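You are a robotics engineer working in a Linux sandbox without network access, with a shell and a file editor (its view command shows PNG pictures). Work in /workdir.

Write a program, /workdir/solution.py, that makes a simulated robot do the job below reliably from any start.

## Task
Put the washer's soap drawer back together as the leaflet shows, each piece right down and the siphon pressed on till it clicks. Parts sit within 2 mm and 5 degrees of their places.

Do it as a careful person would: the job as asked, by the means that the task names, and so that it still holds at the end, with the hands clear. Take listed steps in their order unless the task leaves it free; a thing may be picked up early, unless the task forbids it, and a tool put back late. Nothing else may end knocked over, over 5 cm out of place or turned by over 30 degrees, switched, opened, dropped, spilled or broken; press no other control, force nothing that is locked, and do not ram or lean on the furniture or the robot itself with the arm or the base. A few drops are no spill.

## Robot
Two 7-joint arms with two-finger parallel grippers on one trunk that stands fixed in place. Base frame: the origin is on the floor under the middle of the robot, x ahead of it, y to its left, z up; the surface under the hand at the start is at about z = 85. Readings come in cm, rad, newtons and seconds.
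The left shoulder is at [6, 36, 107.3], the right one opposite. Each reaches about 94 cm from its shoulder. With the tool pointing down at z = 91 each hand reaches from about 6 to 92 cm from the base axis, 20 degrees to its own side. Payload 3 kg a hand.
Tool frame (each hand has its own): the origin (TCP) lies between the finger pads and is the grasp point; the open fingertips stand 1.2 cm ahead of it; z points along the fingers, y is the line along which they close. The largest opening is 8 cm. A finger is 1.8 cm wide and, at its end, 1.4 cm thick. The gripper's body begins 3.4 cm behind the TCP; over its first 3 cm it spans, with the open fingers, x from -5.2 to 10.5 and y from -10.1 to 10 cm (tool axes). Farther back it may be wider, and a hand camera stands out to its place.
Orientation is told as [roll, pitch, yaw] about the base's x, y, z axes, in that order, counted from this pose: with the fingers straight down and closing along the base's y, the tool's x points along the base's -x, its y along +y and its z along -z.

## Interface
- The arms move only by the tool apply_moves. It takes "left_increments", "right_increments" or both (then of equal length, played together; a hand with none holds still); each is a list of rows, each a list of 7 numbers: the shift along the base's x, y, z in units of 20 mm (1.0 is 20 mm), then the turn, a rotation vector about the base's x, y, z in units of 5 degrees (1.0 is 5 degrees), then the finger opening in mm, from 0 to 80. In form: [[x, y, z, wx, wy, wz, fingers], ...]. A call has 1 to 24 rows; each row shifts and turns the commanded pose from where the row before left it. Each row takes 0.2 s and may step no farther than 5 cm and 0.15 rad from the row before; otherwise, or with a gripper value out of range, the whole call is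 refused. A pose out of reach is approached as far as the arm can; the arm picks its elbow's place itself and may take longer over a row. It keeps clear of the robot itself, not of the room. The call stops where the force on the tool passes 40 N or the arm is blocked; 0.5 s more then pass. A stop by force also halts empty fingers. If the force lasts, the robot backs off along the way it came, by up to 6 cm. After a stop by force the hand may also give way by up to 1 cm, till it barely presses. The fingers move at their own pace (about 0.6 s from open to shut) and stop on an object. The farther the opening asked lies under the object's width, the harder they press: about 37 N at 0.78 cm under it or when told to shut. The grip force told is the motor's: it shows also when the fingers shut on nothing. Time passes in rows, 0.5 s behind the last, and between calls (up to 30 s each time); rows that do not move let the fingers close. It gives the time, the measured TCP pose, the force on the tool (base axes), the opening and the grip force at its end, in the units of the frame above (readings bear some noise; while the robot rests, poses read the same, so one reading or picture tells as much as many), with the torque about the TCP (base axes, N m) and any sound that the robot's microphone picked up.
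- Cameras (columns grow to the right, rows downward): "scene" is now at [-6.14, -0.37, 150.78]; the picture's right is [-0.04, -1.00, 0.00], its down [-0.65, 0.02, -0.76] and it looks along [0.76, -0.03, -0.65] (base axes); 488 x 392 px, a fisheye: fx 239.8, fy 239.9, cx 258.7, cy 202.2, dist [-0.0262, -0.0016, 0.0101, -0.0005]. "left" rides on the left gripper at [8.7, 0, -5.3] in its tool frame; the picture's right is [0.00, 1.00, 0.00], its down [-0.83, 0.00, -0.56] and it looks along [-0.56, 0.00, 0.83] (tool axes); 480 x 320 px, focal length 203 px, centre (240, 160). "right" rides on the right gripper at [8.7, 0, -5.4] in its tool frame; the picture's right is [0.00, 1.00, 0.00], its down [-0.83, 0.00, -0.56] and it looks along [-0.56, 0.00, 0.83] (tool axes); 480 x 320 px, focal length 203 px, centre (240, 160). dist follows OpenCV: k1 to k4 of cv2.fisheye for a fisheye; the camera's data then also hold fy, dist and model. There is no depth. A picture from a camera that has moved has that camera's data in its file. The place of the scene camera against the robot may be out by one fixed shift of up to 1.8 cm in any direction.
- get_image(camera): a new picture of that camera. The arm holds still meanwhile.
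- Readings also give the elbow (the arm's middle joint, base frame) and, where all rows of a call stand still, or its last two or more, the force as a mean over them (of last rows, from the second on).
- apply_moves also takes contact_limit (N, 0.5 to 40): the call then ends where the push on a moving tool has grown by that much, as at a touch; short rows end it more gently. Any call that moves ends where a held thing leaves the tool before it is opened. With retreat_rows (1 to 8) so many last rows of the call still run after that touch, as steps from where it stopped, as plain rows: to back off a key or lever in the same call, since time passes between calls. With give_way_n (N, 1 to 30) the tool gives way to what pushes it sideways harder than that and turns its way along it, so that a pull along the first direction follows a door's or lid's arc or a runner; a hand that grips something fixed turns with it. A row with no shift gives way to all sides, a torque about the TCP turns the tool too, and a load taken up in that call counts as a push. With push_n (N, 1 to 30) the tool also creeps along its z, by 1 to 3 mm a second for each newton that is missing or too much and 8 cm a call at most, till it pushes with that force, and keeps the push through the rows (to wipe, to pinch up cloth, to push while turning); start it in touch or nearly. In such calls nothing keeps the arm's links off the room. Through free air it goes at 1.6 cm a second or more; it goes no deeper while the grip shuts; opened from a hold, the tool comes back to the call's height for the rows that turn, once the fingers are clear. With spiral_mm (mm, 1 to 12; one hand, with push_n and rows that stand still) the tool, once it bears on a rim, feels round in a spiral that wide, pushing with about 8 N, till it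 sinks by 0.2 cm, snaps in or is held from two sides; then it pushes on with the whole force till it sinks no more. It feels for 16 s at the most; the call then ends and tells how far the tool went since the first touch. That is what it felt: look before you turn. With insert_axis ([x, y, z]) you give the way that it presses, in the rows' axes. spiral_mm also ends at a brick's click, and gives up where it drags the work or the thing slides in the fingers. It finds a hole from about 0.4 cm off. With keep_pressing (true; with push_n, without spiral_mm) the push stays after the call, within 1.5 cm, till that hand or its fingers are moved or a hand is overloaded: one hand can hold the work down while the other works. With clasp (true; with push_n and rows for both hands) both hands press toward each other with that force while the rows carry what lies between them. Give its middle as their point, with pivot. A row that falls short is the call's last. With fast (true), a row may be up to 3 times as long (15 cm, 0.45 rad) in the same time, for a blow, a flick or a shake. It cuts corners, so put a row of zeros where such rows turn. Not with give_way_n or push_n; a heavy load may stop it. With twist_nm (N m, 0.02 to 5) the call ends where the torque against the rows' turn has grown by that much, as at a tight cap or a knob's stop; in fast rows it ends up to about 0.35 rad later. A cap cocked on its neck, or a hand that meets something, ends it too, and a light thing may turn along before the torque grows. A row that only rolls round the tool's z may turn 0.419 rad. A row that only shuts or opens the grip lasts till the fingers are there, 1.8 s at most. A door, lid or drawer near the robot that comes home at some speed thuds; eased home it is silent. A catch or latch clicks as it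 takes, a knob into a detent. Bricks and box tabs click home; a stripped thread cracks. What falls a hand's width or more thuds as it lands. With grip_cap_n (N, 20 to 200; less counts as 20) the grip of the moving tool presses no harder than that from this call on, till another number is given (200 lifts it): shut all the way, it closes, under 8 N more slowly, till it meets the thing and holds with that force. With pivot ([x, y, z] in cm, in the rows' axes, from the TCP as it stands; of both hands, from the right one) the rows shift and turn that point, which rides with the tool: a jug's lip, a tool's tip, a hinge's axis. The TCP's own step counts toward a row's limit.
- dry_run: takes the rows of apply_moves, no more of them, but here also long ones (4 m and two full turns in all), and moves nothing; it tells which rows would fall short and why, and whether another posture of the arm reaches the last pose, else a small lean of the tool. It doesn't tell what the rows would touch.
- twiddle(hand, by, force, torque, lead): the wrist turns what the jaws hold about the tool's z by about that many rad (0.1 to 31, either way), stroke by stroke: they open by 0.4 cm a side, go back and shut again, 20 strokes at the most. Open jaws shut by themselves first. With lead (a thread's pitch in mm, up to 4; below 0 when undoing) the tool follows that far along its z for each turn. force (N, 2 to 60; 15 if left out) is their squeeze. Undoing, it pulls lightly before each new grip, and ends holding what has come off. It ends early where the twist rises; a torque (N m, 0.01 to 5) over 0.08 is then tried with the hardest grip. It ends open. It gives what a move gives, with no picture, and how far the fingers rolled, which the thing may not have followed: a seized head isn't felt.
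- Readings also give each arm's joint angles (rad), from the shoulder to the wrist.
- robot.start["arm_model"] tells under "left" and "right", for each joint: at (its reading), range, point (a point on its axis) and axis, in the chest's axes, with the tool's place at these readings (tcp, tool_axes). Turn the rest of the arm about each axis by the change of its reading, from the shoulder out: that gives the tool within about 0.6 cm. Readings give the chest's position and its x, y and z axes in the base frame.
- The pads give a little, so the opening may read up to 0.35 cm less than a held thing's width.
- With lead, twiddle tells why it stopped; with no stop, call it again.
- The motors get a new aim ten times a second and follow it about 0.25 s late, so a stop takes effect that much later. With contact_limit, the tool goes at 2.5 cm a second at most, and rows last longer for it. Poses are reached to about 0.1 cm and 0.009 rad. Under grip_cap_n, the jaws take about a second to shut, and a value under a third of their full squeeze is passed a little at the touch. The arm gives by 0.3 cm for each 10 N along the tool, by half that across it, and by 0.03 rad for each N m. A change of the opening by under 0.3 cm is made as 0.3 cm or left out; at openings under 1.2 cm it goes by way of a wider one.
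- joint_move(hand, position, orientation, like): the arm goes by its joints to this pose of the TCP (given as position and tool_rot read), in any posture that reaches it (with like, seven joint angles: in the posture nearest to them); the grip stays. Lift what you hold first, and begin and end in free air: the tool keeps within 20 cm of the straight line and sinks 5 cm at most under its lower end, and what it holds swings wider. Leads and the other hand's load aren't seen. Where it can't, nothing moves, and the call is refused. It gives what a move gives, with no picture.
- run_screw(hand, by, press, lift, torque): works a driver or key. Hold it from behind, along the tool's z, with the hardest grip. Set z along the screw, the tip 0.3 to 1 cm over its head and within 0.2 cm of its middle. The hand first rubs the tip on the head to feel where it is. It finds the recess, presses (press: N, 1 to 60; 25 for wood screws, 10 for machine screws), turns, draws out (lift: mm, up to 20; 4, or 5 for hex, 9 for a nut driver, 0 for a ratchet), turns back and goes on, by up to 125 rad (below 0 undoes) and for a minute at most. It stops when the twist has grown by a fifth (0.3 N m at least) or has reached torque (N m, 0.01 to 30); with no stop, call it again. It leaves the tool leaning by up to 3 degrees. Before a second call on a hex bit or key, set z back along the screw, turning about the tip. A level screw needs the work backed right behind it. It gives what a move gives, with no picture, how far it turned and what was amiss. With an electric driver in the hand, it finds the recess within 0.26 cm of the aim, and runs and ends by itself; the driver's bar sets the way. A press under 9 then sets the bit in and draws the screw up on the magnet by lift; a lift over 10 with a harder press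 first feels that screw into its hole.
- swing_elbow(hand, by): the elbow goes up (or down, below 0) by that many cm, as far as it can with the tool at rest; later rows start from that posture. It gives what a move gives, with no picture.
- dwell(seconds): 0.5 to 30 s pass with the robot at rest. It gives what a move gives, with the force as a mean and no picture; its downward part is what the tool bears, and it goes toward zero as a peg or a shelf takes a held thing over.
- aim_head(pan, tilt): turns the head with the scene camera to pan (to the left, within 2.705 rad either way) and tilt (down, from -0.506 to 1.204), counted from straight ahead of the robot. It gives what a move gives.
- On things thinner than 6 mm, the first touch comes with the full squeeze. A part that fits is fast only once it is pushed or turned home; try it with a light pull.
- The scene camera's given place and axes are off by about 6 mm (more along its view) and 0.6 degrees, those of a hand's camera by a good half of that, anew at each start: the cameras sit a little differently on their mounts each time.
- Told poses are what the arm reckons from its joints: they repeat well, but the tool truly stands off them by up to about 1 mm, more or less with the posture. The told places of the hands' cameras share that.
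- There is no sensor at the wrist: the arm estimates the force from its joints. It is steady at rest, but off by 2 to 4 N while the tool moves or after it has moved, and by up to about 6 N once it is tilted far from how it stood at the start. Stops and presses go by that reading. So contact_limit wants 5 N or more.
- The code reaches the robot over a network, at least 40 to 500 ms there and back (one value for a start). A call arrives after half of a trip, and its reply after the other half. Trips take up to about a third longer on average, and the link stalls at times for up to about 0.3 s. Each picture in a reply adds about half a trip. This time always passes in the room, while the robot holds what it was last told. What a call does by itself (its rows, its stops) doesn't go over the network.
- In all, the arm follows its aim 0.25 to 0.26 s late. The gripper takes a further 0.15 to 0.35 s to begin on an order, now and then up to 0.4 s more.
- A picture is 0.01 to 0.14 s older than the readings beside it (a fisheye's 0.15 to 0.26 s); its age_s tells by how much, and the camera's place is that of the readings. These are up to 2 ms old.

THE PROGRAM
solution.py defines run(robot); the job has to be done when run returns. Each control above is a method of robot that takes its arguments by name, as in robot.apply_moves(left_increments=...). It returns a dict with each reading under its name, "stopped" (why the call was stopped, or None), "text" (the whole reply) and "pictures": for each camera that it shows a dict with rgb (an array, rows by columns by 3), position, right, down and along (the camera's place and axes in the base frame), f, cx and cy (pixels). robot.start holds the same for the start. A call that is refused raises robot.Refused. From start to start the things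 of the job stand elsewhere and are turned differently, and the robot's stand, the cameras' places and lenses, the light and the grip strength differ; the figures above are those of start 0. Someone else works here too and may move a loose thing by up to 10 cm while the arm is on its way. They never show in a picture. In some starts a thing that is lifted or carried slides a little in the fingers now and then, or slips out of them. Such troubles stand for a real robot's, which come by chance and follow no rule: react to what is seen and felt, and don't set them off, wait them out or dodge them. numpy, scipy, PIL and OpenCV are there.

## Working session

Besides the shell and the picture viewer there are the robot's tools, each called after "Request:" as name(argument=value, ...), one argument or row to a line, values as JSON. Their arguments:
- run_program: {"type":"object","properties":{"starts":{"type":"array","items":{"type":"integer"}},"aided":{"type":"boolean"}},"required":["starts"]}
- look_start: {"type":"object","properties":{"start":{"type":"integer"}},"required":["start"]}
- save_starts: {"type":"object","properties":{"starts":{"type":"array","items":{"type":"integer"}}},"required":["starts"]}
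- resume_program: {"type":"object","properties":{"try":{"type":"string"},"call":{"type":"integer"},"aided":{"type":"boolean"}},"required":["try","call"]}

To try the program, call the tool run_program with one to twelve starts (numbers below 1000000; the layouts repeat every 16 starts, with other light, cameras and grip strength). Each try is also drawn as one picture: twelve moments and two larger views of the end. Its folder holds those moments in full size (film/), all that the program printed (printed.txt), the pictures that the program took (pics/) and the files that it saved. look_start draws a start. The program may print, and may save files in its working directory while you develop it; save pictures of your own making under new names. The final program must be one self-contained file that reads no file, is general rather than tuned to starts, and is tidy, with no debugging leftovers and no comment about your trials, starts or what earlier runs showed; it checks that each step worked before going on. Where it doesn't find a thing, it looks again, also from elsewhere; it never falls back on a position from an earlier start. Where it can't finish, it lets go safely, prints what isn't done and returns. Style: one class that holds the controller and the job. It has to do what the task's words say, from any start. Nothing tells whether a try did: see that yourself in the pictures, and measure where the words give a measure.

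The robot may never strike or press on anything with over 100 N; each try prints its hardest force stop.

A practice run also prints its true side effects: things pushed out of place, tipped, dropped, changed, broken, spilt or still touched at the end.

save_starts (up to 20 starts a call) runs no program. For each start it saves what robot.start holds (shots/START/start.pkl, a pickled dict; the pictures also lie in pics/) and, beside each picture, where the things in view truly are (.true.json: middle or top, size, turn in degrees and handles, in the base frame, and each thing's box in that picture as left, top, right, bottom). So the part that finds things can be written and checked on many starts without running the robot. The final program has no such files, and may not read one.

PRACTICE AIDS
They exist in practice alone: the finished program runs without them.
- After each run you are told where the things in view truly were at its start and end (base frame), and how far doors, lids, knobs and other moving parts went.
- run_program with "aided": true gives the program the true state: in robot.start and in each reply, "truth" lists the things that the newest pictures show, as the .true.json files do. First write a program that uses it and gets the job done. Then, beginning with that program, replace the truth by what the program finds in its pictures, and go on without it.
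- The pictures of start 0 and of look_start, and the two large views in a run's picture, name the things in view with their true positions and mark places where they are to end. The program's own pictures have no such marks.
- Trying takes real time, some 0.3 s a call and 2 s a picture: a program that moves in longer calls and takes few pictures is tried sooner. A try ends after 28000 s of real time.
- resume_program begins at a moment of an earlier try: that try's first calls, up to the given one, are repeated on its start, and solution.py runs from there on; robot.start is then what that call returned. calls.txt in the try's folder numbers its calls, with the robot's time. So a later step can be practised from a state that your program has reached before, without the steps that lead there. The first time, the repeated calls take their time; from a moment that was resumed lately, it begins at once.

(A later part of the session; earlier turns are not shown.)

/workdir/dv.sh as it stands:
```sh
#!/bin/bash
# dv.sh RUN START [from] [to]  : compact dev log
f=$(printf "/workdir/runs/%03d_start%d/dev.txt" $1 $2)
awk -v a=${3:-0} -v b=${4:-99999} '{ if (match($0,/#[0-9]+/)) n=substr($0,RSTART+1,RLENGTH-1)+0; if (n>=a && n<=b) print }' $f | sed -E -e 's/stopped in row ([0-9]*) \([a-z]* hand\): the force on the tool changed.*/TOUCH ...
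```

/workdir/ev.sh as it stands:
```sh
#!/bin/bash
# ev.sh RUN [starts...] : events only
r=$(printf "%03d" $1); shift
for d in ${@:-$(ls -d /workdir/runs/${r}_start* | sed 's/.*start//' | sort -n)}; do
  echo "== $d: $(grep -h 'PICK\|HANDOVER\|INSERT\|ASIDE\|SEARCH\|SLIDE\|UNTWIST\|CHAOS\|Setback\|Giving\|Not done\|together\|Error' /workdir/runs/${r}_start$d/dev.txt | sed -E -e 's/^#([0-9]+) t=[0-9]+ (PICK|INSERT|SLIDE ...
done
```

Request:
run_program(
  starts=[22,28,33,35,36,39,43,12,2,5],
  aided=true,
)

```text
start 22: the program ran to its end; ended at 2087 s after 973 calls; force stops 0; side effects: bench brush was pushed out of place; picture: runs/017_start22/film.png
truly, at the start (base frame, cm): liquid gate middle [65.3, 11.5, 89.4], turned -90.0 degrees; drawer divider middle [73.8, 11.5, 89.4], turned -90.0 degrees; softener cover middle [68.2, -31.3, 87.3], turned -23.0 degrees; drawer front middle [75.7, 21.7, 89.6], turned 170.0 degrees; softener siphon middle [85.5, -17.4, 85.9], turned -129.0 degrees; laundry brush middle [66.0, 33.0, 87.1], turned -80.0 degrees; leaflet middle [86.7, 10.0, 99.7], turned -90.0 degrees; laundry soap bar middle [66.0, 50.0, 86.7], turned -75.0 degrees; soap drawer shell middle [70.5, -5.2, 88.6], turned -90.0 degrees; drawer kit board middle [70.5, -4.0, 86.2], turned -90.0 degrees; button blank middle [66.0, -53.0, 85.9], turned -90.0 degrees
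truly, at the end (base frame, cm): liquid gate middle [60.7, -8.3, 89.8], turned -76.0 degrees; drawer divider middle [56.6, 12.3, 86.9], turned -151.0 degrees; softener cover middle [66.3, -30.1, 87.3], turned -9.0 degrees; drawer front middle [61.7, 23.9, 89.6], turned 164.0 degrees; softener siphon middle [85.5, -17.4, 85.9], turned -129.0 degrees; laundry brush middle [61.3, 33.9, 87.1], turned -120.0 degrees; button blank middle [66.0, -53.0, 85.9], turned -90.0 degrees; laundry soap bar middle [66.0, 50.0, 86.7], turned -75.0 degrees; button blank middle [66.0, -57.0, 85.9], turned -90.0 degrees; button tray middle [68.0, -57.0, 86.2], turned -90.0 degrees; button blank middle [66.0, -61.0, 85.9], turned -90.0 degrees; belt buckle middle [70.5, -54.0, 85.7], turned -90.0 degrees; belt buckle middle [70.5, -60.0, 85.7], turned -90.0 degrees; ink pad middle [66.5, -73.0, 85.8], turned -90.0 degrees; plastic jug middle [68.0, 65.9, 91.3], turned 90.0 degrees
truly, parts that move: laundry scale tare button slides from 0 (shut) to 2 (open) mm: -0 at the start, -0 to -0 on the way, -0 at the end; button press lever turns from 0 (shut) to 45 (open) degrees: -0 at the start, -0 to -0 on the way, -0 at the end; press ram slides from 0 (shut) to 52 (open) mm: -0 at the start, -0 to -0 on the way, -0 at the end; ultrasonic timer turns from 0 (shut) to 270 (open) degrees: 0 at the start, 0 to 0 on the way, 0 at the end; sealer arm turns from -28 (shut) to 0 (open) degrees: -28 at the start, -28 to -28 on the way, -28 at the end; printer switch turns from 0 (shut) to 50 (open) degrees: -0 at the start, -0 to -0 on the way, -0 at the end; print key slides from 0 (shut) to 3 (open) mm: -0 at the start, -0 to -0 on the way, -0 at the end
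[118] Setback: the divider has slipped out of the fingers.
[214] Setback: the fingers missed the divider.
[377] Setback: not where it was: front, divider.
[463] Setback: not where it was: divider.
[806] Setback: there is no way to take the divider.
[969] Giving up: no way was found to fit the divider.
[973] Not done: divider, siphon, cover, front.
[973] cpu 398 calls 973 pictures 219

start 28: the program ran to its end; ended at 589 s after 147 calls; force stops 0; side effects: none; picture: runs/017_start28/film.png
truly, at the start (base frame, cm): liquid gate middle [60.3, 11.5, 89.4], turned -90.0 degrees; drawer divider middle [68.8, 11.5, 89.4], turned -90.0 degrees; softener cover middle [62.3, -30.1, 87.3], turned 41.0 degrees; drawer front middle [65.4, 8.4, 89.6], turned -94.0 degrees; softener siphon middle [71.5, -18.6, 87.0], turned -130.0 degrees; laundry brush middle [61.0, 33.0, 87.1], turned -80.0 degrees; leaflet middle [81.7, 10.0, 99.7], turned -90.0 degrees; print key middle [91.0, 37.0, 95.7], slid to -0.0 (shut 0.0, open 0.3); soap drawer shell middle [65.5, -5.2, 88.6], turned -90.0 degrees; laundry soap bar middle [61.0, 50.0, 86.7], turned -75.0 degrees; button press lever middle [89.3, -20.1, 114.2], turned to -0.0 degrees (shut 0.0, open 45.0); drawer kit board middle [65.5, -4.0, 86.2], turned -90.0 degrees
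truly, at the end (base frame, cm): liquid gate middle [35.7, -36.8, 85.1], turned 16.0 degrees; softener cover middle [62.3, -30.1, 87.3], turned 41.0 degrees; drawer front middle [65.4, 8.4, 89.6], turned -94.0 degrees; softener siphon middle [71.4, -18.5, 87.0], turned 145.0 degrees; laundry brush middle [61.0, 33.0, 87.1], turned -80.0 degrees; button blank middle [61.0, -53.0, 85.9], turned -90.0 degrees; laundry soap bar middle [61.0, 50.0, 86.7], turned -75.0 degrees; button blank middle [61.0, -57.0, 85.9], turned -90.0 degrees; button tray middle [63.0, -57.0, 86.2], turned -90.0 degrees; button blank middle [61.0, -61.0, 85.9], turned -90.0 degrees; belt buckle middle [65.5, -54.0, 85.7], turned -90.0 degrees; belt buckle middle [65.5, -60.0, 85.7], turned -90.0 degrees; ink pad middle [61.5, -73.0, 85.8], turned -90.0 degrees; plastic jug middle [63.0, 65.9, 91.3], turned 90.0 degrees; ultrasonic timer middle [85.7, -41.5, 89.6], turned to 0.0 degrees (shut 0.0, open 270.0); paid stamp middle [61.0, -83.0, 88.9], turned -90.0 degrees
truly, parts that move: print key slides from 0 (shut) to 3 (open) mm: -0 at the start, -0 to -0 on the way, -0 at the end; button press lever turns from 0 (shut) to 45 (open) degrees: -0 at the start, -0 to -0 on the way, -0 at the end; laundry scale tare button slides from 0 (shut) to 2 (open) mm: -0 at the start, -0 to -0 on the way, -0 at the end; press ram slides from 0 (shut) to 52 (open) mm: -0 at the start, -0 to -0 on the way, -0 at the end; ultrasonic timer turns from 0 (shut) to 270 (open) degrees: 0 at the start, 0 to 0 on the way, 0 at the end; sealer arm turns from -28 (shut) to 0 (open) degrees: -28 at the start, -28 to -28 on the way, -28 at the end
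[100] Setback: the gate has slipped out of the fingers.
[125] Setback: the left hand has no free way.
[147] Giving up: no way was found to fit the gate.
[147] Not done: gate, divider, siphon, cover, front.
[147] cpu 359 calls 147 pictures 21

start 33: the program ran to its end; ended at 764 s after 398 calls; force stops 0; side effects: none; picture: runs/017_start33/film.png
truly, at the start (base frame, cm): liquid gate middle [75.3, 21.5, 89.4], turned -90.0 degrees; drawer divider middle [83.8, 21.5, 89.4], turned -90.0 degrees; softener cover middle [75.2, -11.9, 87.3], turned -46.0 degrees; drawer front middle [81.3, 28.7, 89.6], turned -49.0 degrees; softener siphon middle [81.5, -20.8, 87.0], turned 6.0 degrees; soap drawer shell middle [80.5, 4.8, 88.6], turned -90.0 degrees; drawer kit board middle [80.5, 6.0, 86.2], turned -90.0 degrees; button blank middle [76.0, -43.0, 85.9], turned -90.0 degrees; press ram middle [105.0, -7.0, 99.8], slid to -0.0 (shut 0.0, open 5.2); belt buckle middle [80.5, -44.0, 85.7], turned -90.0 degrees; button blank middle [76.0, -47.0, 85.9], turned -90.0 degrees; laundry brush middle [76.0, 43.0, 87.1], turned -80.0 degrees; button tray middle [78.0, -47.0, 86.2], turned -90.0 degrees; ultrasonic timer middle [100.7, -31.5, 89.6], turned to 0.0 degrees (shut 0.0, open 270.0)
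truly, at the end (base frame, cm): liquid gate middle [78.1, 1.3, 89.8], turned 90.0 degrees; drawer divider middle [78.7, 26.6, 86.2], turned -16.0 degrees; softener cover middle [75.3, -11.8, 87.3], turned -46.0 degrees; drawer front middle [74.1, 28.5, 89.6], turned -51.0 degrees; softener siphon middle [81.5, -20.6, 87.0], turned 91.0 degrees; laundry brush middle [76.0, 43.0, 87.1], turned -80.0 degrees; button blank middle [76.0, -43.0, 85.9], turned -90.0 degrees; button blank middle [76.0, -47.0, 85.9], turned -90.0 degrees; laundry soap bar middle [76.0, 60.0, 86.7], turned -75.0 degrees; button blank middle [76.0, -51.0, 85.9], turned -90.0 degrees; button tray middle [78.0, -47.0, 86.2], turned -90.0 degrees; belt buckle middle [80.5, -44.0, 85.7], turned -90.0 degrees; belt buckle middle [80.5, -50.0, 85.7], turned -90.0 degrees; ink pad middle [76.5, -63.0, 85.8], turned -90.0 degrees
truly, parts that move: press ram slides from 0 (shut) to 52 (open) mm: -0 at the start, -0 to -0 on the way, -0 at the end; ultrasonic timer turns from 0 (shut) to 270 (open) degrees: 0 at the start, 0 to 0 on the way, 0 at the end; button press lever turns from 0 (shut) to 45 (open) degrees: -0 at the start, -0 to -0 on the way, -0 at the end; sealer arm turns from -28 (shut) to 0 (open) degrees: -28 at the start, -28 to -28 on the way, -28 at the end; printer switch turns from 0 (shut) to 50 (open) degrees: -0 at the start, -0 to -0 on the way, -0 at the end; laundry scale tare button slides from 0 (shut) to 2 (open) mm: -0 at the start, -0 to -0 on the way, -0 at the end; print key slides from 0 (shut) to 3 (open) mm: -0 at the start, -0 to -0 on the way, -0 at the end
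[74] Setback: the gate has slipped out of the fingers.
[149] Setback: the divider has slipped out of the fingers.
[191] Setback: the front has slipped out of the fingers.
[211] Setback: not where it was: divider.
[389] Setback: the left hand has no free way.
[389] Setback: there is no place to lay the divider down.
[389] Giving up: no way was found to fit the divider.
[398] Not done: divider, siphon, cover, front.
[398] cpu 144 calls 398 pictures 72

start 35: the program ran to its end; ended at 1371 s after 628 calls; force stops 0; side effects: none; picture: runs/017_start35/film.png
truly, at the start (base frame, cm): liquid gate middle [65.3, 11.5, 89.4], turned -90.0 degrees; drawer divider middle [73.8, 11.5, 89.4], turned -90.0 degrees; softener cover middle [63.3, -31.2, 87.4], turned 46.0 degrees; drawer front middle [62.3, 20.7, 89.6], turned -68.0 degrees; softener siphon middle [87.3, -27.5, 85.9], turned -11.0 degrees; laundry brush middle [66.0, 33.0, 87.1], turned -80.0 degrees; soap drawer shell middle [70.5, -5.2, 88.6], turned -90.0 degrees; drawer kit board middle [70.5, -4.0, 86.2], turned -90.0 degrees; leaflet middle [86.7, 10.0, 99.7], turned -90.0 degrees
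truly, at the end (base frame, cm): liquid gate middle [68.1, -8.6, 89.8], turned -90.0 degrees; drawer divider middle [73.5, -5.1, 89.8], turned -90.0 degrees; softener cover middle [73.5, -10.3, 91.7], turned -90.0 degrees; drawer front middle [70.4, 5.4, 89.8], turned -90.0 degrees; softener siphon middle [73.5, -12.3, 90.1], turned 109.0 degrees; laundry brush middle [66.0, 33.0, 87.1], turned -80.0 degrees; button blank middle [66.0, -53.0, 85.9], turned -90.0 degrees; laundry soap bar middle [66.0, 50.0, 86.7], turned -75.0 degrees; button blank middle [66.0, -57.0, 85.9], turned -90.0 degrees; button tray middle [68.0, -57.0, 86.2], turned -90.0 degrees; button blank middle [66.0, -61.0, 85.9], turned -90.0 degrees; belt buckle middle [70.5, -54.0, 85.7], turned -90.0 degrees; belt buckle middle [70.5, -60.0, 85.7], turned -90.0 degrees; ink pad middle [66.5, -73.0, 85.8], turned -90.0 degrees; plastic jug middle [68.0, 65.9, 91.3], turned 90.0 degrees
truly, parts that move: laundry scale tare button slides from 0 (shut) to 2 (open) mm: -0 at the start, -0 to -0 on the way, -0 at the end; button press lever turns from 0 (shut) to 45 (open) degrees: -0 at the start, -0 to -0 on the way, -0 at the end; press ram slides from 0 (shut) to 52 (open) mm: -0 at the start, -0 to -0 on the way, -0 at the end; ultrasonic timer turns from 0 (shut) to 270 (open) degrees: 0 at the start, 0 to 0 on the way, 0 at the end; sealer arm turns from -28 (shut) to 0 (open) degrees: -28 at the start, -28 to -28 on the way, -28 at the end; printer switch turns from 0 (shut) to 50 (open) degrees: -0 at the start, -0 to -0 on the way, -0 at the end; till drawer slides from 0 (shut) to 140 (open) mm: 0 at the start, 0 to 0 on the way, 0 at the end; till key 1 slides from 0 (shut) to 3 (open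) mm: -0 at the start, -0 to -0 on the way, -0 at the end
[161] Setback: the siphon has slipped out of the fingers.
[628] The drawer is back together.
[628] cpu 109 calls 628 pictures 87

start 36: the program ran to its end; ended at 715 s after 360 calls; force stops 0; side effects: none; picture: runs/017_start36/film.png
truly, at the start (base frame, cm): liquid gate middle [60.3, 6.5, 89.4], turned -90.0 degrees; drawer divider middle [68.8, 6.5, 89.4], turned -90.0 degrees; softener cover middle [64.7, -35.1, 87.3], turned -104.0 degrees; drawer front middle [54.7, 10.0, 89.4], turned -86.0 degrees; softener siphon middle [73.6, -24.4, 87.0], turned 134.0 degrees; laundry brush middle [61.0, 28.0, 87.1], turned -80.0 degrees; soap drawer shell middle [65.5, -10.2, 88.6], turned -90.0 degrees; leaflet middle [81.7, 5.0, 99.7], turned -90.0 degrees; drawer kit board middle [65.5, -9.0, 86.2], turned -90.0 degrees; print key middle [91.0, 32.0, 95.7], slid to -0.0 (shut 0.0, open 0.3); laundry soap bar middle [61.0, 45.0, 86.7], turned -75.0 degrees; printer switch middle [91.3, 38.0, 96.5], turned to -0.0 degrees (shut 0.0, open 50.0); button press lever middle [89.3, -25.1, 114.2], turned to -0.0 degrees (shut 0.0, open 45.0); laundry scale tare button middle [78.7, 49.6, 88.1], slid to -0.0 (shut 0.0, open 0.2); press ram middle [90.0, -22.0, 99.8], slid to -0.0 (shut 0.0, open 5.2)
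truly, at the end (base frame, cm): liquid gate middle [63.1, -13.7, 89.8], turned 90.0 degrees; drawer divider middle [68.5, -10.2, 89.8], turned -90.0 degrees; softener cover middle [68.5, -15.5, 91.7], turned -90.0 degrees; drawer front middle [65.5, 0.3, 89.8], turned -90.0 degrees; softener siphon middle [68.5, -17.4, 90.1], turned 169.0 degrees; laundry brush middle [61.0, 28.0, 87.1], turned -80.0 degrees; button blank middle [61.0, -58.0, 85.9], turned -90.0 degrees; laundry soap bar middle [61.0, 45.0, 86.7], turned -75.0 degrees; button blank middle [61.0, -62.0, 85.9], turned -90.0 degrees; button tray middle [63.0, -62.0, 86.2], turned -90.0 degrees; button blank middle [61.0, -66.0, 85.9], turned -90.0 degrees; belt buckle middle [65.5, -59.0, 85.7], turned -90.0 degrees; belt buckle middle [65.5, -65.0, 85.7], turned -90.0 degrees; ink pad middle [61.5, -78.0, 85.8], turned -90.0 degrees; plastic jug middle [63.0, 60.9, 91.3], turned 90.0 degrees; ultrasonic timer middle [85.7, -46.5, 89.6], turned to 0.0 degrees (shut 0.0, open 270.0)
truly, parts that move: print key slides from 0 (shut) to 3 (open) mm: -0 at the start, -0 to -0 on the way, -0 at the end; printer switch turns from 0 (shut) to 50 (open) degrees: -0 at the start, -0 to -0 on the way, -0 at the end; button press lever turns from 0 (shut) to 45 (open) degrees: -0 at the start, -0 to -0 on the way, -0 at the end; laundry scale tare button slides from 0 (shut) to 2 (open) mm: -0 at the start, -0 to -0 on the way, -0 at the end; press ram slides from 0 (shut) to 52 (open) mm: -0 at the start, -0 to -0 on the way, -0 at the end; ultrasonic timer turns from 0 (shut) to 270 (open) degrees: 0 at the start, 0 to 0 on the way, 0 at the end; sealer arm turns from -28 (shut) to 0 (open) degrees: -28 at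 the start, -28 to -28 on the way, -28 at the end
[80] Setback: the gate has slipped out of the fingers.
[288] Setback: the cover has slipped out of the fingers.
[360] The drawer is back together.
[360] cpu 64 calls 360 pictures 57

start 39: the program ran to its end; ended at 1007 s after 496 calls; force stops 0; side effects: none; picture: runs/017_start39/film.png
truly, at the start (base frame, cm): liquid gate middle [65.3, 16.5, 89.4], turned -90.0 degrees; drawer divider middle [73.8, 16.5, 89.4], turned -90.0 degrees; softener cover middle [72.5, -20.5, 87.3], turned 12.0 degrees; drawer front middle [64.1, 23.8, 89.6], turned 124.0 degrees; softener siphon middle [82.1, -19.3, 86.4], turned 116.0 degrees; laundry brush middle [66.0, 38.0, 87.1], turned -80.0 degrees; button press lever middle [94.3, -15.1, 114.2], turned to -0.0 degrees (shut 0.0, open 45.0); leaflet middle [86.7, 15.0, 99.7], turned -90.0 degrees; soap drawer shell middle [70.5, -0.2, 88.6], turned -90.0 degrees; button blank middle [66.0, -48.0, 85.9], turned -90.0 degrees
truly, at the end (base frame, cm): liquid gate middle [68.1, -4.1, 89.8], turned -90.0 degrees; drawer divider middle [73.5, -0.6, 89.8], turned -90.0 degrees; softener cover middle [73.5, -5.9, 91.7], turned -90.0 degrees; drawer front middle [70.5, 9.9, 89.8], turned -90.0 degrees; softener siphon middle [73.4, -7.8, 90.1], turned -37.0 degrees; laundry brush middle [66.0, 38.0, 87.1], turned -80.0 degrees; button blank middle [66.0, -48.0, 85.9], turned -90.0 degrees; laundry soap bar middle [66.0, 55.0, 86.7], turned -75.0 degrees; button blank middle [66.0, -52.0, 85.9], turned -90.0 degrees; button tray middle [68.0, -52.0, 86.2], turned -90.0 degrees; button blank middle [66.0, -56.0, 85.9], turned -90.0 degrees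; belt buckle middle [70.5, -49.0, 85.7], turned -90.0 degrees; belt buckle middle [70.5, -55.0, 85.7], turned -90.0 degrees; ink pad middle [66.5, -68.0, 85.8], turned -90.0 degrees
truly, parts that move: button press lever turns from 0 (shut) to 45 (open) degrees: -0 at the start, -0 to -0 on the way, -0 at the end; laundry scale tare button slides from 0 (shut) to 2 (open) mm: -0 at the start, -0 to -0 on the way, -0 at the end; press ram slides from 0 (shut) to 52 (open) mm: -0 at the start, -0 to -0 on the way, -0 at the end; ultrasonic timer turns from 0 (shut) to 270 (open) degrees: 0 at the start, 0 to 0 on the way, 0 at the end; till key 2 slides from 0 (shut) to 3 (open) mm: -0 at the start, -0 to -0 on the way, -0 at the end; sealer arm turns from -28 (shut) to 0 (open) degrees: -28 at the start, -28 to -28 on the way, -28 at the end; printer switch turns from 0 (shut) to 50 (open) degrees: -0 at the start, -0 to -0 on the way, -0 at the end; till drawer slides from 0 (shut) to 140 (open) mm: 0 at the start, 0 to 0 on the way, 0 at the end
[161] Setback: the siphon has slipped out of the fingers.
[363] Setback: the cover does not sit in its place.
[496] The drawer is back together.
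[496] cpu 72 calls 496 pictures 74

start 43: the program ran to its end; ended at 628 s after 344 calls; force stops 0; side effects: none; picture: runs/017_start43/film.png
truly, at the start (base frame, cm): liquid gate middle [55.3, 16.5, 89.4], turned -90.0 degrees; drawer divider middle [63.8, 16.5, 89.4], turned -90.0 degrees; softener cover middle [54.7, -17.4, 87.3], turned 178.0 degrees; drawer front middle [60.7, 21.8, 89.6], turned -72.0 degrees; softener siphon middle [61.7, -25.1, 87.0], turned -149.0 degrees; button press lever middle [84.3, -15.1, 114.2], turned to -0.0 degrees (shut 0.0, open 45.0); press ram middle [85.0, -12.0, 99.8], slid to -0.0 (shut 0.0, open 5.2); leaflet middle [76.7, 15.0, 99.7], turned -90.0 degrees; soap drawer shell middle [60.5, -0.2, 88.6], turned -90.0 degrees; laundry brush middle [56.0, 38.0, 87.1], turned -80.0 degrees; drawer kit board middle [60.5, 1.0, 86.2], turned -90.0 degrees; ultrasonic timer middle [80.7, -36.5, 89.6], turned to 0.0 degrees (shut 0.0, open 270.0); button blank middle [56.0, -48.0, 85.9], turned -90.0 degrees; belt buckle middle [60.5, -49.0, 85.7], turned -90.0 degrees; button blank middle [56.0, -52.0, 85.9], turned -90.0 degrees; button tray middle [58.0, -52.0, 86.2], turned -90.0 degrees
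truly, at the end (base frame, cm): liquid gate middle [58.2, -3.7, 89.8], turned -90.0 degrees; drawer divider middle [63.5, -0.2, 89.8], turned -90.0 degrees; softener cover middle [63.5, -5.5, 91.7], turned -90.0 degrees; drawer front middle [60.4, 10.3, 89.8], turned -90.0 degrees; softener siphon middle [63.5, -7.4, 90.1], turned -153.0 degrees; laundry brush middle [56.0, 38.0, 87.1], turned -80.0 degrees; button blank middle [56.0, -48.0, 85.9], turned -90.0 degrees; laundry soap bar middle [56.0, 55.0, 86.7], turned -75.0 degrees; button blank middle [56.0, -52.0, 85.9], turned -90.0 degrees; button tray middle [58.0, -52.0, 86.2], turned -90.0 degrees; button blank middle [56.0, -56.0, 85.9], turned -90.0 degrees; belt buckle middle [60.5, -49.0, 85.7], turned -90.0 degrees; belt buckle middle [60.5, -55.0, 85.7], turned -90.0 degrees; ink pad middle [56.5, -68.0, 85.8], turned -90.0 degrees; plastic jug middle [58.0, 70.9, 91.3], turned 90.0 degrees; ultrasonic timer middle [80.7, -36.5, 89.6], turned to 0.0 degrees (shut 0.0, open 270.0)
truly, parts that move: button press lever turns from 0 (shut) to 45 (open) degrees: -0 at the start, -0 to -0 on the way, -0 at the end; press ram slides from 0 (shut) to 52 (open) mm: -0 at the start, -0 to -0 on the way, -0 at the end; ultrasonic timer turns from 0 (shut) to 270 (open) degrees: 0 at the start, 0 to 0 on the way, 0 at the end; laundry scale tare button slides from 0 (shut) to 2 (open) mm: -0 at the start, -0 to -0 on the way, -0 at the end; sealer arm turns from -28 (shut) to 0 (open) degrees: -28 at the start, -28 to -28 on the way, -28 at the end; till key 1 slides from 0 (shut) to 3 (open) mm: -0 at the start, -0 to -0 on the way, -0 at the end; print key slides from 0 (shut) to 3 (open) mm: -0 at the start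, -0 to -0 on the way, -0 at the end
[284] Setback: the front has slipped out of the fingers.
[344] The drawer is back together.
[344] cpu 56 calls 344 pictures 51

start 12: the program ran to its end; ended at 988 s after 539 calls; force stops 0; side effects: none; picture: runs/017_start12/film.png
truly, at the start (base frame, cm): liquid gate middle [60.3, 11.5, 89.4], turned -90.0 degrees; drawer divider middle [68.8, 11.5, 89.4], turned -90.0 degrees; softener cover middle [62.3, -30.1, 87.3], turned 41.0 degrees; drawer front middle [65.4, 8.4, 89.6], turned -94.0 degrees; softener siphon middle [71.5, -18.6, 87.0], turned -130.0 degrees; laundry brush middle [61.0, 33.0, 87.1], turned -80.0 degrees; leaflet middle [81.7, 10.0, 99.7], turned -90.0 degrees; button press lever middle [89.3, -20.1, 114.2], turned to -0.0 degrees (shut 0.0, open 45.0); laundry soap bar middle [61.0, 50.0, 86.7], turned -75.0 degrees; button blank middle [61.0, -53.0, 85.9], turned -90.0 degrees; soap drawer shell middle [65.5, -5.2, 88.6], turned -90.0 degrees; print key middle [91.0, 37.0, 95.7], slid to -0.0 (shut 0.0, open 0.3); belt buckle middle [65.5, -54.0, 85.7], turned -90.0 degrees; press ram middle [90.0, -17.0, 99.8], slid to -0.0 (shut 0.0, open 5.2); button blank middle [61.0, -57.0, 85.9], turned -90.0 degrees; drawer kit board middle [65.5, -4.0, 86.2], turned -90.0 degrees
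truly, at the end (base frame, cm): liquid gate middle [63.3, -8.8, 89.8], turned 91.0 degrees; drawer divider middle [68.5, -5.3, 89.8], turned -90.0 degrees; softener cover middle [68.6, -10.5, 91.7], turned -90.0 degrees; drawer front middle [65.5, 5.2, 89.8], turned -90.0 degrees; softener siphon middle [68.6, -12.5, 90.1], turned 8.0 degrees; laundry brush middle [61.0, 33.0, 87.1], turned -80.0 degrees; button blank middle [61.0, -53.0, 85.9], turned -90.0 degrees; laundry soap bar middle [61.0, 50.0, 86.7], turned -75.0 degrees; button blank middle [61.0, -57.0, 85.9], turned -90.0 degrees; button tray middle [63.0, -57.0, 86.2], turned -90.0 degrees; button blank middle [61.0, -61.0, 85.9], turned -90.0 degrees; belt buckle middle [65.5, -54.0, 85.7], turned -90.0 degrees; belt buckle middle [65.5, -60.0, 85.7], turned -90.0 degrees; ink pad middle [61.5, -73.0, 85.8], turned -90.0 degrees; plastic jug middle [63.0, 65.9, 91.3], turned 90.0 degrees; ultrasonic timer middle [85.7, -41.5, 89.6], turned to 0.0 degrees (shut 0.0, open 270.0)
truly, parts that move: button press lever turns from 0 (shut) to 45 (open) degrees: -0 at the start, -0 to -0 on the way, -0 at the end; print key slides from 0 (shut) to 3 (open) mm: -0 at the start, -0 to -0 on the way, -0 at the end; press ram slides from 0 (shut) to 52 (open) mm: -0 at the start, -0 to -0 on the way, -0 at the end; ultrasonic timer turns from 0 (shut) to 270 (open) degrees: 0 at the start, 0 to 0 on the way, 0 at the end; laundry scale tare button slides from 0 (shut) to 2 (open) mm: -0 at the start, -0 to -0 on the way, -0 at the end; printer switch turns from 0 (shut) to 50 (open) degrees: -0 at the start, -0 to -0 on the way, -0 at the end; sealer arm turns from -28 (shut) to 0 (open) degrees: -28 at the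 start, -28 to -28 on the way, -28 at the end
[84] Setback: the gate has slid, and the hands would meet.
[330] Setback: the cover has slipped out of the fingers.
[394] Setback: the cover does not sit in its place.
[450] Setback: the front has slipped out of the fingers.
[539] The drawer is back together.
[539] cpu 91 calls 539 pictures 77

start 2: the program ran to its end; ended at 1148 s after 564 calls; force stops 0; side effects: none; picture: runs/017_start2/film.png
truly, at the start (base frame, cm): liquid gate middle [65.3, 21.5, 89.4], turned -90.0 degrees; drawer divider middle [73.8, 21.5, 89.4], turned -90.0 degrees; softener cover middle [64.1, -22.9, 87.2], turned -51.0 degrees; drawer front middle [72.5, 28.9, 89.6], turned -56.0 degrees; softener siphon middle [78.9, -4.5, 87.0], turned 86.0 degrees; laundry brush middle [66.0, 43.0, 87.1], turned -80.0 degrees; leaflet middle [86.7, 20.0, 99.7], turned -90.0 degrees; soap drawer shell middle [70.5, 4.8, 88.6], turned -90.0 degrees
truly, at the end (base frame, cm): liquid gate middle [68.1, 1.2, 89.8], turned -90.0 degrees; drawer divider middle [73.5, 4.7, 89.8], turned -90.0 degrees; softener cover middle [73.4, -0.5, 91.7], turned -89.0 degrees; drawer front middle [70.5, 15.2, 89.8], turned -90.0 degrees; softener siphon middle [73.5, -2.5, 90.1], turned -64.0 degrees; laundry brush middle [66.0, 43.0, 87.1], turned -80.0 degrees; button blank middle [66.0, -43.0, 85.9], turned -90.0 degrees; button blank middle [66.0, -47.0, 85.9], turned -90.0 degrees; laundry soap bar middle [66.0, 60.0, 86.7], turned -75.0 degrees; button tray middle [68.0, -47.0, 86.2], turned -90.0 degrees; button blank middle [66.0, -51.0, 85.9], turned -90.0 degrees; belt buckle middle [70.5, -44.0, 85.7], turned -90.0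 degrees; belt buckle middle [70.5, -50.0, 85.7], turned -90.0 degrees; ink pad middle [66.5, -63.0, 85.8], turned -90.0 degrees; plastic jug middle [68.0, 75.9, 91.3], turned 90.0 degrees; paid stamp middle [66.0, -73.0, 88.9], turned -90.0 degrees
truly, parts that move: laundry scale tare button slides from 0 (shut) to 2 (open) mm: -0 at the start, -0 to -0 on the way, -0 at the end; button press lever turns from 0 (shut) to 45 (open) degrees: -0 at the start, -0 to -0 on the way, -0 at the end; press ram slides from 0 (shut) to 52 (open) mm: -0 at the start, -0 to -0 on the way, -0 at the end; ultrasonic timer turns from 0 (shut) to 270 (open) degrees: 0 at the start, 0 to 0 on the way, 0 at the end; till key 2 slides from 0 (shut) to 3 (open) mm: -0 at the start, -0 to -0 on the way, -0 at the end; sealer arm turns from -28 (shut) to 0 (open) degrees: -28 at the start, -28 to -28 on the way, -28 at the end; printer switch turns from 0 (shut) to 50 (open) degrees: -0 at the start, -0 to -0 on the way, -0 at the end; print key slides from 0 (shut) to 3 (open) mm: -0 at the start, -0 to -0 on the way, -0 at the end
[159] Setback: the siphon has slipped out of the fingers.
[307] Setback: the front has slipped out of the fingers.
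[564] The drawer is back together.
[564] cpu 120 calls 564 pictures 90

start 5: the program ran to its end; ended at 1034 s after 513 calls; force stops 0; side effects: none; picture: runs/017_start5/film.png
truly, at the start (base frame, cm): liquid gate middle [60.3, 21.5, 89.4], turned -90.0 degrees; drawer divider middle [68.8, 21.5, 89.4], turned -90.0 degrees; softener cover middle [64.3, -22.2, 87.3], turned -75.0 degrees; drawer front middle [60.0, 28.4, 89.6], turned -104.0 degrees; softener siphon middle [67.7, -9.4, 87.0], turned 64.0 degrees; button press lever middle [89.3, -10.1, 114.2], turned to -0.0 degrees (shut 0.0, open 45.0); press ram middle [90.0, -7.0, 99.8], slid to -0.0 (shut 0.0, open 5.2); button blank middle [61.0, -43.0, 85.9], turned -90.0 degrees; ultrasonic timer middle [85.7, -31.5, 89.6], turned to 0.0 degrees (shut 0.0, open 270.0); belt buckle middle [65.5, -44.0, 85.7], turned -90.0 degrees; laundry brush middle [61.0, 43.0, 87.1], turned -80.0 degrees; button blank middle [61.0, -47.0, 85.9], turned -90.0 degrees; soap drawer shell middle [65.5, 4.8, 88.6], turned -90.0 degrees; button tray middle [63.0, -47.0, 86.2], turned -90.0 degrees; belt buckle middle [65.5, -50.0, 85.7], turned -90.0 degrees; drawer kit board middle [65.5, 6.0, 86.2], turned -90.0 degrees
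truly, at the end (base frame, cm): liquid gate middle [63.3, 1.2, 89.8], turned 90.0 degrees; drawer divider middle [68.6, 4.8, 89.8], turned -89.0 degrees; softener cover middle [68.7, -0.5, 91.7], turned -90.0 degrees; drawer front middle [65.7, 15.3, 89.8], turned -90.0 degrees; softener siphon middle [68.7, -2.4, 90.1], turned 84.0 degrees; laundry brush middle [61.0, 43.0, 87.1], turned -80.0 degrees; button blank middle [61.0, -43.0, 85.9], turned -90.0 degrees; button blank middle [61.0, -47.0, 85.9], turned -90.0 degrees; laundry soap bar middle [61.0, 60.0, 86.7], turned -75.0 degrees; button tray middle [63.0, -47.0, 86.2], turned -90.0 degrees; button blank middle [61.0, -51.0, 85.9], turned -90.0 degrees; belt buckle middle [65.5, -44.0, 85.7], turned -90.0 degrees; belt buckle middle [65.5, -50.0, 85.7], turned -90.0 degrees; ink pad middle [61.5, -63.0, 85.8], turned -90.0 degrees; plastic jug middle [63.0, 75.9, 91.3], turned 90.0 degrees; ultrasonic timer middle [85.7, -31.5, 89.6], turned to 0.0 degrees (shut 0.0, open 270.0)
truly, parts that move: button press lever turns from 0 (shut) to 45 (open) degrees: -0 at the start, -0 to -0 on the way, -0 at the end; press ram slides from 0 (shut) to 52 (open) mm: -0 at the start, -0 to -0 on the way, -0 at the end; ultrasonic timer turns from 0 (shut) to 270 (open) degrees: 0 at the start, 0 to 0 on the way, 0 at the end; laundry scale tare button slides from 0 (shut) to 2 (open) mm: -0 at the start, -0 to -0 on the way, -0 at the end; printer switch turns from 0 (shut) to 50 (open) degrees: -0 at the start, -0 to -0 on the way, -0 at the end; sealer arm turns from -28 (shut) to 0 (open) degrees: -28 at the start, -28 to -28 on the way, -28 at the end; print key slides from 0 (shut) to 3 (open) mm: -0 at the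 start, -0 to -0 on the way, -0 at the end
[74] Setback: the gate has slipped out of the fingers.
[172] Setback: the divider has slipped out of the fingers.
[206] Setback: not where it was: divider.
[326] Setback: the siphon has slipped out of the fingers.
[412] Setback: the cover has slipped out of the fingers.
[513] The drawer is back together.
[513] cpu 95 calls 513 pictures 83
```

```bash
cd /workdir; W=1100 ./ev.sh 17
```

```text
== 2: 55Pgat-l 68Igat-l 98Pdiv-l 110Idiv-l 140Psip-r 156HO (siphon slip) 159SEARCH 174Psip-r 186HO 205Isip-l 230UNTWIST 248Pcov-r 260Icov-r 293Pfro-l (front slip) 307SEARCH 323Pfro-l 334Ifro-l (front slip) 337SEARCH 352Pfro-l 363HO (front slip) 367SEARCH 383Pfro-r 395HO 416UNTWIST 422Ifro-l (front slip) 426SEARCH 455Pfro-l 465HO 468DROP-fro [-15.88 35.14 5.09] (front slip) 471SEARCH 488Pfro-l 498HO 521UNTWIST 527Ifro-r DONE 
== 5: 55Pgat-l 68Igat-l 71DROP-gat [-7.75 15.5 6.91] (gate slip) 74SEARCH 90Pgat-l 101HO 123Igat-r 156Pdiv-l 170Idiv-l (divider slip) 172SEARCH 202Pdiv-l (not where it was: divider) 206SEARCH 236Pdiv-l 247Idiv-l 274Psip-r 289HO 310UNTWIST 316Isip-l 323DROP-sip [ -8.79 -15.44 10.57] (siphon slip) 326SEARCH 345Psip-r 356Isip-r 393Pcov-r 405Icov-r 409DROP-cov [ 1.02 -17.29 13.83] (cover slip) 412SEARCH 427Pcov-r 439Icov-r 467Pfro-l 481Ifro-l DONE 
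== 12: 56Pgat-l 71HO (gate has slid, and the hands would meet) 84HO 103UNTWIST 110Igat-r 127UNTWIST 144Pfro-l 158UNTWIST 165ASIDE 174SEARCH 189Pdiv-l 201Idiv-l 229Psip-r 244HO 265Isip-l 305Pcov-r 321DROP-cov [ -3.21 -26.08 2.38] 326Icov-r (cover slip) 330SEARCH 346Pcov-r 358Icov-r (cover does not sit in its place) 394Pcov-r 405Icov-r 430Pfro-l 444Ifro-l 447DROP-fro [ 0.15 16.28 10.57] (front slip) 450SEARCH 463Pfro-l 474HO 498UNTWIST 506Ifro-r DONE 
== 22: 56Pgat-l 70Igat-l 100Pdiv-l 112Idiv-l 115DROP-div [ 3.38 13.41 11.76] (divider slip) 118SEARCH 133SLIDE-div-l 142SEARCH 168SLIDE-div-l 176SEARCH 205Pdiv-l (fingers missed the divider) 214SEARCH 228Pdiv-l (fingers missed the divider) 238SEARCH 253Pdiv-l (fingers missed the divider) 264SEARCH 278SLIDE-div-l 287SEARCH 363UNTWIST 369Pdiv-r (not where it was: front, divider) 377SEARCH 442SEARCH 458Pfro-l (not where it was: divider) 463SEARCH 527Pdiv-r (fingers missed the divider) 536SEARCH 579UNTWIST 582Pdiv-l (fingers missed the divider) 593SEARCH 667Pdiv-r (fingers missed the divider) 675SEARCH 753SLIDE-div-l 764SEARCH (there is no way to take the divider) 806SEARCH 869UNTWIST 872Pdiv-r (fingers missed the divider) 883SEARCH 961Pdiv-r (fingers missed the divider) Giving up: no way was found to fit the divider. Not done: divider, siphon, cover, front. 
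== 28: 56Pgat-l 71HO 94UNTWIST 97DROP-gat [-18.42 -20.8 11.83] (gate slip) 100UNTWIST 105SEARCH 122Pgat-l (left hand has no free way) 125Pgat-l (left hand has no free way) 125Pgat-l (left hand has no free way) 125Pgat-l (left hand has no free way) 125Pgat-l (left hand has no free way) 125Pgat-l (left hand has no free way) 125Pgat-l (left hand has no free way) 126Pgat-l (left hand has no free way) 127Pgat-l (left hand has no free way) 127Pgat-l (left hand has no free way) 128Pgat-l (left hand has no free way) 129Pgat-l (left hand has no free way) 130Pgat-l (left hand has no free way) 131Pgat-l (left hand has no free way) 131Pgat-l (left hand has no free way) 132Pgat-l (left hand has no free way) 133Pgat-l (left hand has no free way) 134Pgat-l (left hand has no free way) 134Pgat-l (left hand has no free way) 135Pgat-l (left hand has no free way) 136Pgat-l (left hand has no free way) 137Pgat-l (left hand has no free way) 138Pgat-l (left hand has no free way) 138Pgat-l (left hand has no free way) 142Pgat-l (left hand has no free way) 143Pgat-l (left hand has no free way) 143Pgat-l (left hand ha
== 33: 55Pgat-l 68Igat-l 71DROP-gat [-9.89 15.62 6.92] (gate slip) 74SEARCH 89Pgat-l 101Igat-l 136Pdiv-l 147Idiv-l (divider slip) 149SEARCH 177Pfro-l 188ASIDE (front slip) 191SEARCH 207Pfro-l (not where it was: divider) 211SEARCH 225SLIDE-div-l 234SEARCH 249SLIDE-div-l 258SEARCH 272SLIDE-div-l 282SEARCH 297SLIDE-div-l 306SEARCH 320Pdiv-l 332HO 335DROP-div [-1.85 18.68 7.36] (divider slip) 338SEARCH 354SLIDE-div-l 363SEARCH 377Pdiv-l 389HO (left hand has no free way) 389HO (left hand has no free way) 389HO (left hand has no free way) 389ASIDE (there is no place to lay the divider down) 389ASIDE (there is no place to lay the divider down) 389ASIDE (there is no place to lay the divider down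) 389ASIDE (there is no place to lay the divider down) 389ASIDE (there is no place to lay the divider down) 389ASIDE (there is no place to lay the divider down) 389ASIDE (there is no place to lay the divider down) 389ASIDE (there is no place to lay the divider down) 389ASIDE (there is no place to lay the divider down) 389ASIDE (there is no place to lay the divider down) 389ASIDE (there is no place to lay the
== 35: 56Pgat-l 70Igat-l 101Pdiv-l 113Idiv-l 141Psip-r 154HO 158DROP-sip [ 2.55 -23.44 4.47] (siphon slip) 161SEARCH 177Psip-r 189HO (siphon slip) 194SEARCH 208Psip-l 223UNTWIST 230HO 253Isip-r (siphon slip) 256SEARCH 271Psip-l 286UNTWIST 292HO 315Isip-r (siphon slip) 319SEARCH 364UNTWIST 367Psip-l 381HO 404UNTWIST (siphon slip) 407UNTWIST 413SEARCH 429Psip-l 444HO 465Isip-r 507Pcov-r 520Icov-r 552Pfro-l 566Ifro-l DONE 
== 36: 56Pgat-l 70Igat-l 77DROP-gat [-2.45 -4.68 10.3 ] (gate slip) 80SEARCH 97Pgat-r 108Igat-r 142Pdiv-l 156Idiv-l 184Psip-r 199HO 219UNTWIST 225Isip-l 267Pcov-r 281Icov-r 285DROP-cov [ 3.1 -6.45 14.04] (cover slip) 288SEARCH 315Pfro-l 328Ifro-l DONE 
== 39: 55Pgat-l 68Igat-l 98Pdiv-l 110Idiv-l 137Psip-r 153HO 158DROP-sip [-19.94 -0.69 10.57] (siphon slip) 161SEARCH 176Psip-r 188HO 209UNTWIST 216Isip-l (siphon slip) 220SEARCH 236Psip-r 251HO 272Isip-l 315Pcov-r 330Icov-r (cover does not sit in its place) 363Pcov-r 375Icov-r 391UNTWIST (cover does not sit in its place) 406Pcov-r 420Icov-r 448Pfro-l 463Ifro-l DONE 
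== 43: 56Pgat-l 70Igat-l 100Pdiv-l 112Idiv-l 140Psip-r 156HO 176Isip-l 211Pcov-r 225Icov-r 241UNTWIST 257Pfro-l 271UNTWIST 277Ifro-l 281DROP-fro [-19.68 40.57 16.3 ] (front slip) 284SEARCH 299Pfro-l 311Ifro-l DONE 
```

View /workdir/runs/017_start22/film.png

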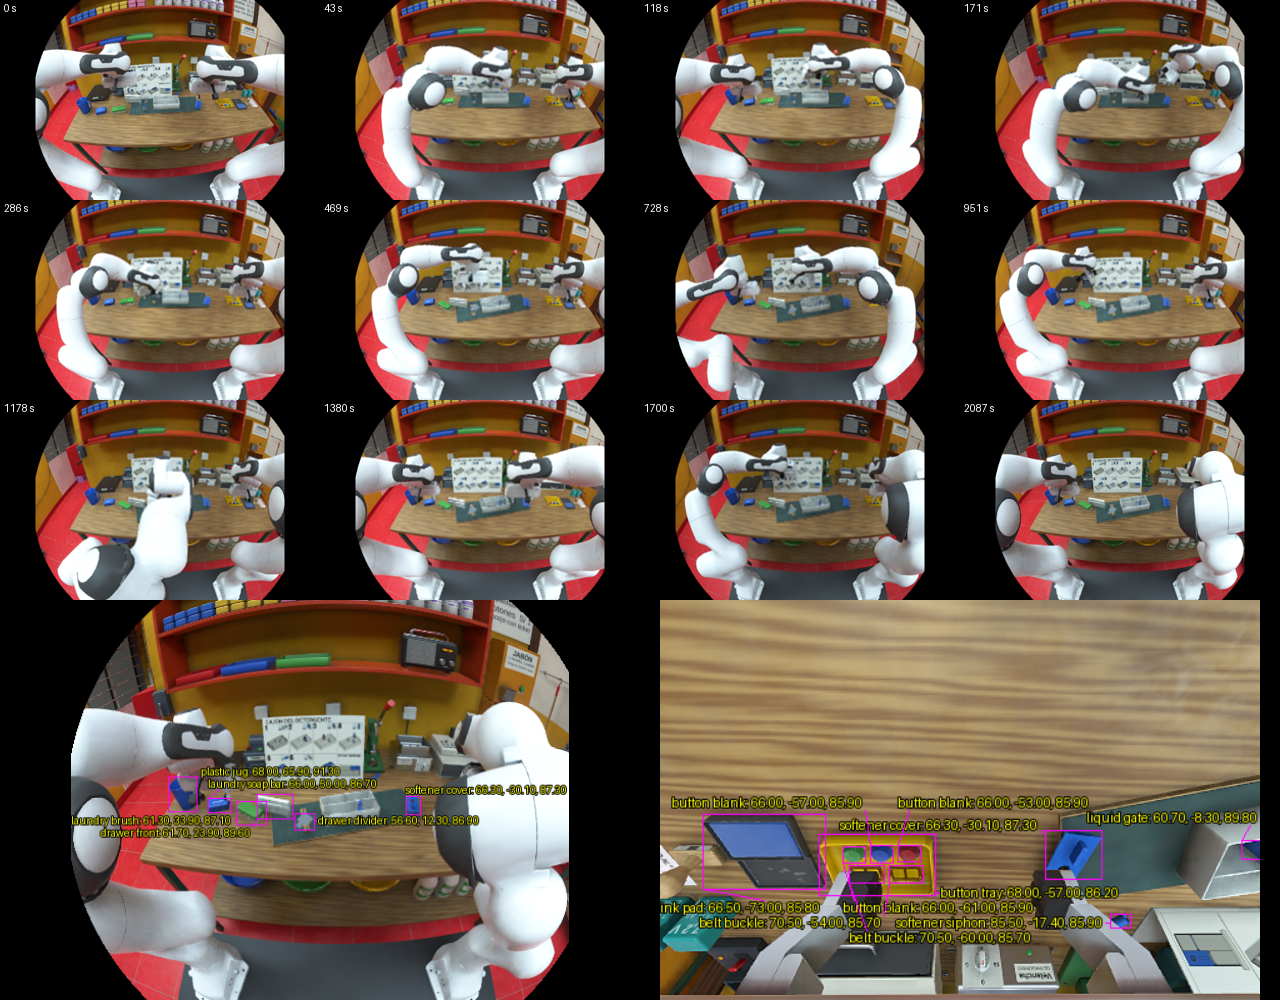

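```bash
cd /workdir && ./dv.sh 17 22 115 300 | grep -v "fit [0-9]x1\|fit 1x4" | cut -c1-135 | head -75
```

```text
#115 t=224 CHAOS drop divider at [3.38 13.41 11.76]
Setback: the divider has slipped out of the fingers.
#118 t=229 SEARCH divider
 #133 fit 22x4 0.76 divider y-87.9 t65.5 e [0.02 0.13 -0.13] y-90.0 t68
 #133 fit 10x4 0.77 divider y-89.5 t65.9 e [-0. 0.13 -0.13] y-90.0 t68
#133 t=257 SLIDE divider left [-9. 0. 0.] pressed True open 8.0 [69.54 13.87 90.35 5.35 -1.82 -146.42]
 #137 left [60.42, 13.97, 90.84] F[1.0, 0.7, 1.7] gap 7.99 
 #138 left [69.44, 13.93, 90.88] F[-1.5, 0.5, -1.4] gap 7.99 
 #139 left [69.44, 13.95, 90.32] F[0.3, 0.9, -0.1] gap 7.99 
#142 t=295 SEARCH divider
 #168 fit 3x4 0.88 shell y-84.3 t0.3 e [0. 0.18 -0.14] y-85.0 t0
 #168 fit 22x4 0.76 divider y40.0 t87.9 e [-0.09 0.15 -0.1] y-145.0 t90
 #168 fit 10x4 0.76 divider y39.7 t88.0 e [-0.08 0.15 -0.11] y-145.0 t90
#168 t=334 SLIDE divider left [-9. 0. 0.] pressed True open 8.0 [60.36 10.88 89.96 14.07 2.66 -96.58]
 #171 left [51.33, 10.88, 90.25] F[1.2, 0.4, 1.3] gap 7.99 
 #172 left [60.21, 10.91, 90.27] F[-1.3, 0.9, 1.4] gap 7.99 
 #173 left [60.22, 10.92, 89.75] F[-0.4, 0.4, 1.9] gap 7.99 
#176 t=375 SEARCH divider
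 #205 fit 3x4 0.88 shell y-75.9 t0.1 e [-0.01 0.23 -0.17] y-76.0 t0
 #205 fit 22x4 0.74 divider y45.1 t89.5 e [0.01 0.2 -0.15] y-136.0 t90
 #205 fit 10x4 0.73 divider y44.1 t90.0 e [-0. 0.21 -0.14] y-136.0 t90
#205 t=425 PICK divider left cost 12.1 open 2.8 w 1.9020015229187874 [60.84 12.27 88.27 -18.21 18.91 -226.] in piece [-2.49 0.22 3.5] [
 #213 left [61.57, 13.07, 90.49] F[1.3, -1.2, 1.3] gap 2.81 TOUCH r8
Setback: the fingers missed the divider.
#214 t=447 SEARCH divider
 #228 fit 22x4 0.75 divider y47.3 t88.5 e [-0.05 0.18 -0.12] y-136.0 t90
 #228 fit 10x4 0.74 divider y47.0 t88.6 e [-0.04 0.18 -0.13] y-136.0 t90
#228 t=469 PICK divider left cost 10.1 open 2.8 w 1.9020015229187874 [60.8 12.21 88.31 -16.8 19.23 -45.67] in piece [-2.49 0.22 3.5] [0
 #236 left [61.34, 12.65, 89.81] F[3.2, -0.3, 3.6] gap 2.77 
 #237 left [61.33, 12.63, 89.8] F[1.3, -1.5, 0.7] gap 2.77 TOUCH r3
Setback: the fingers missed the divider.
#238 t=490 SEARCH divider
 #253 fit 22x4 0.74 divider y-134.6 t89.4 e [-0.03 0.16 -0.16] y-136.0 t90
 #253 fit 10x4 0.75 divider y-134.8 t89.4 e [-0.04 0.16 -0.15] y-136.0 t90
#253 t=514 PICK divider left cost 12.0 open 2.8 w 1.9020015229187874 [60.8 12.21 88.3 -17.24 18.63 -225.87] in piece [2.49 -0.22 3.5] [
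 #263 left [61.38, 12.91, 90.42] F[0.5, -0.9, 0.3] gap 2.77 TOUCH r9
Setback: the fingers missed the divider.
#264 t=543 SEARCH divider
 #278 fit 22x4 0.78 divider y46.7 t88.9 e [-0.02 0.18 -0.18] y-136.0 t90
 #278 fit 10x4 0.78 divider y46.4 t89.0 e [-0.02 0.18 -0.18] y-136.0 t90
#278 t=565 SLIDE divider left [-7.79 4.5 0.] pressed True open 4.5 [58.73 8.33 89.68 8.63 7.11 -71.57]
 #282 left [50.97, 12.85, 90.18] F[-0.2, 1.7, 2.0] gap 4.51 
 #283 left [58.77, 8.28, 90.15] F[-0.6, 1.2, 2.2] gap 4.51 
 #284 left [58.75, 8.26, 89.67] F[-0.2, -0.1, 1.2] gap 4.51 
#287 t=608 SEARCH divider
```

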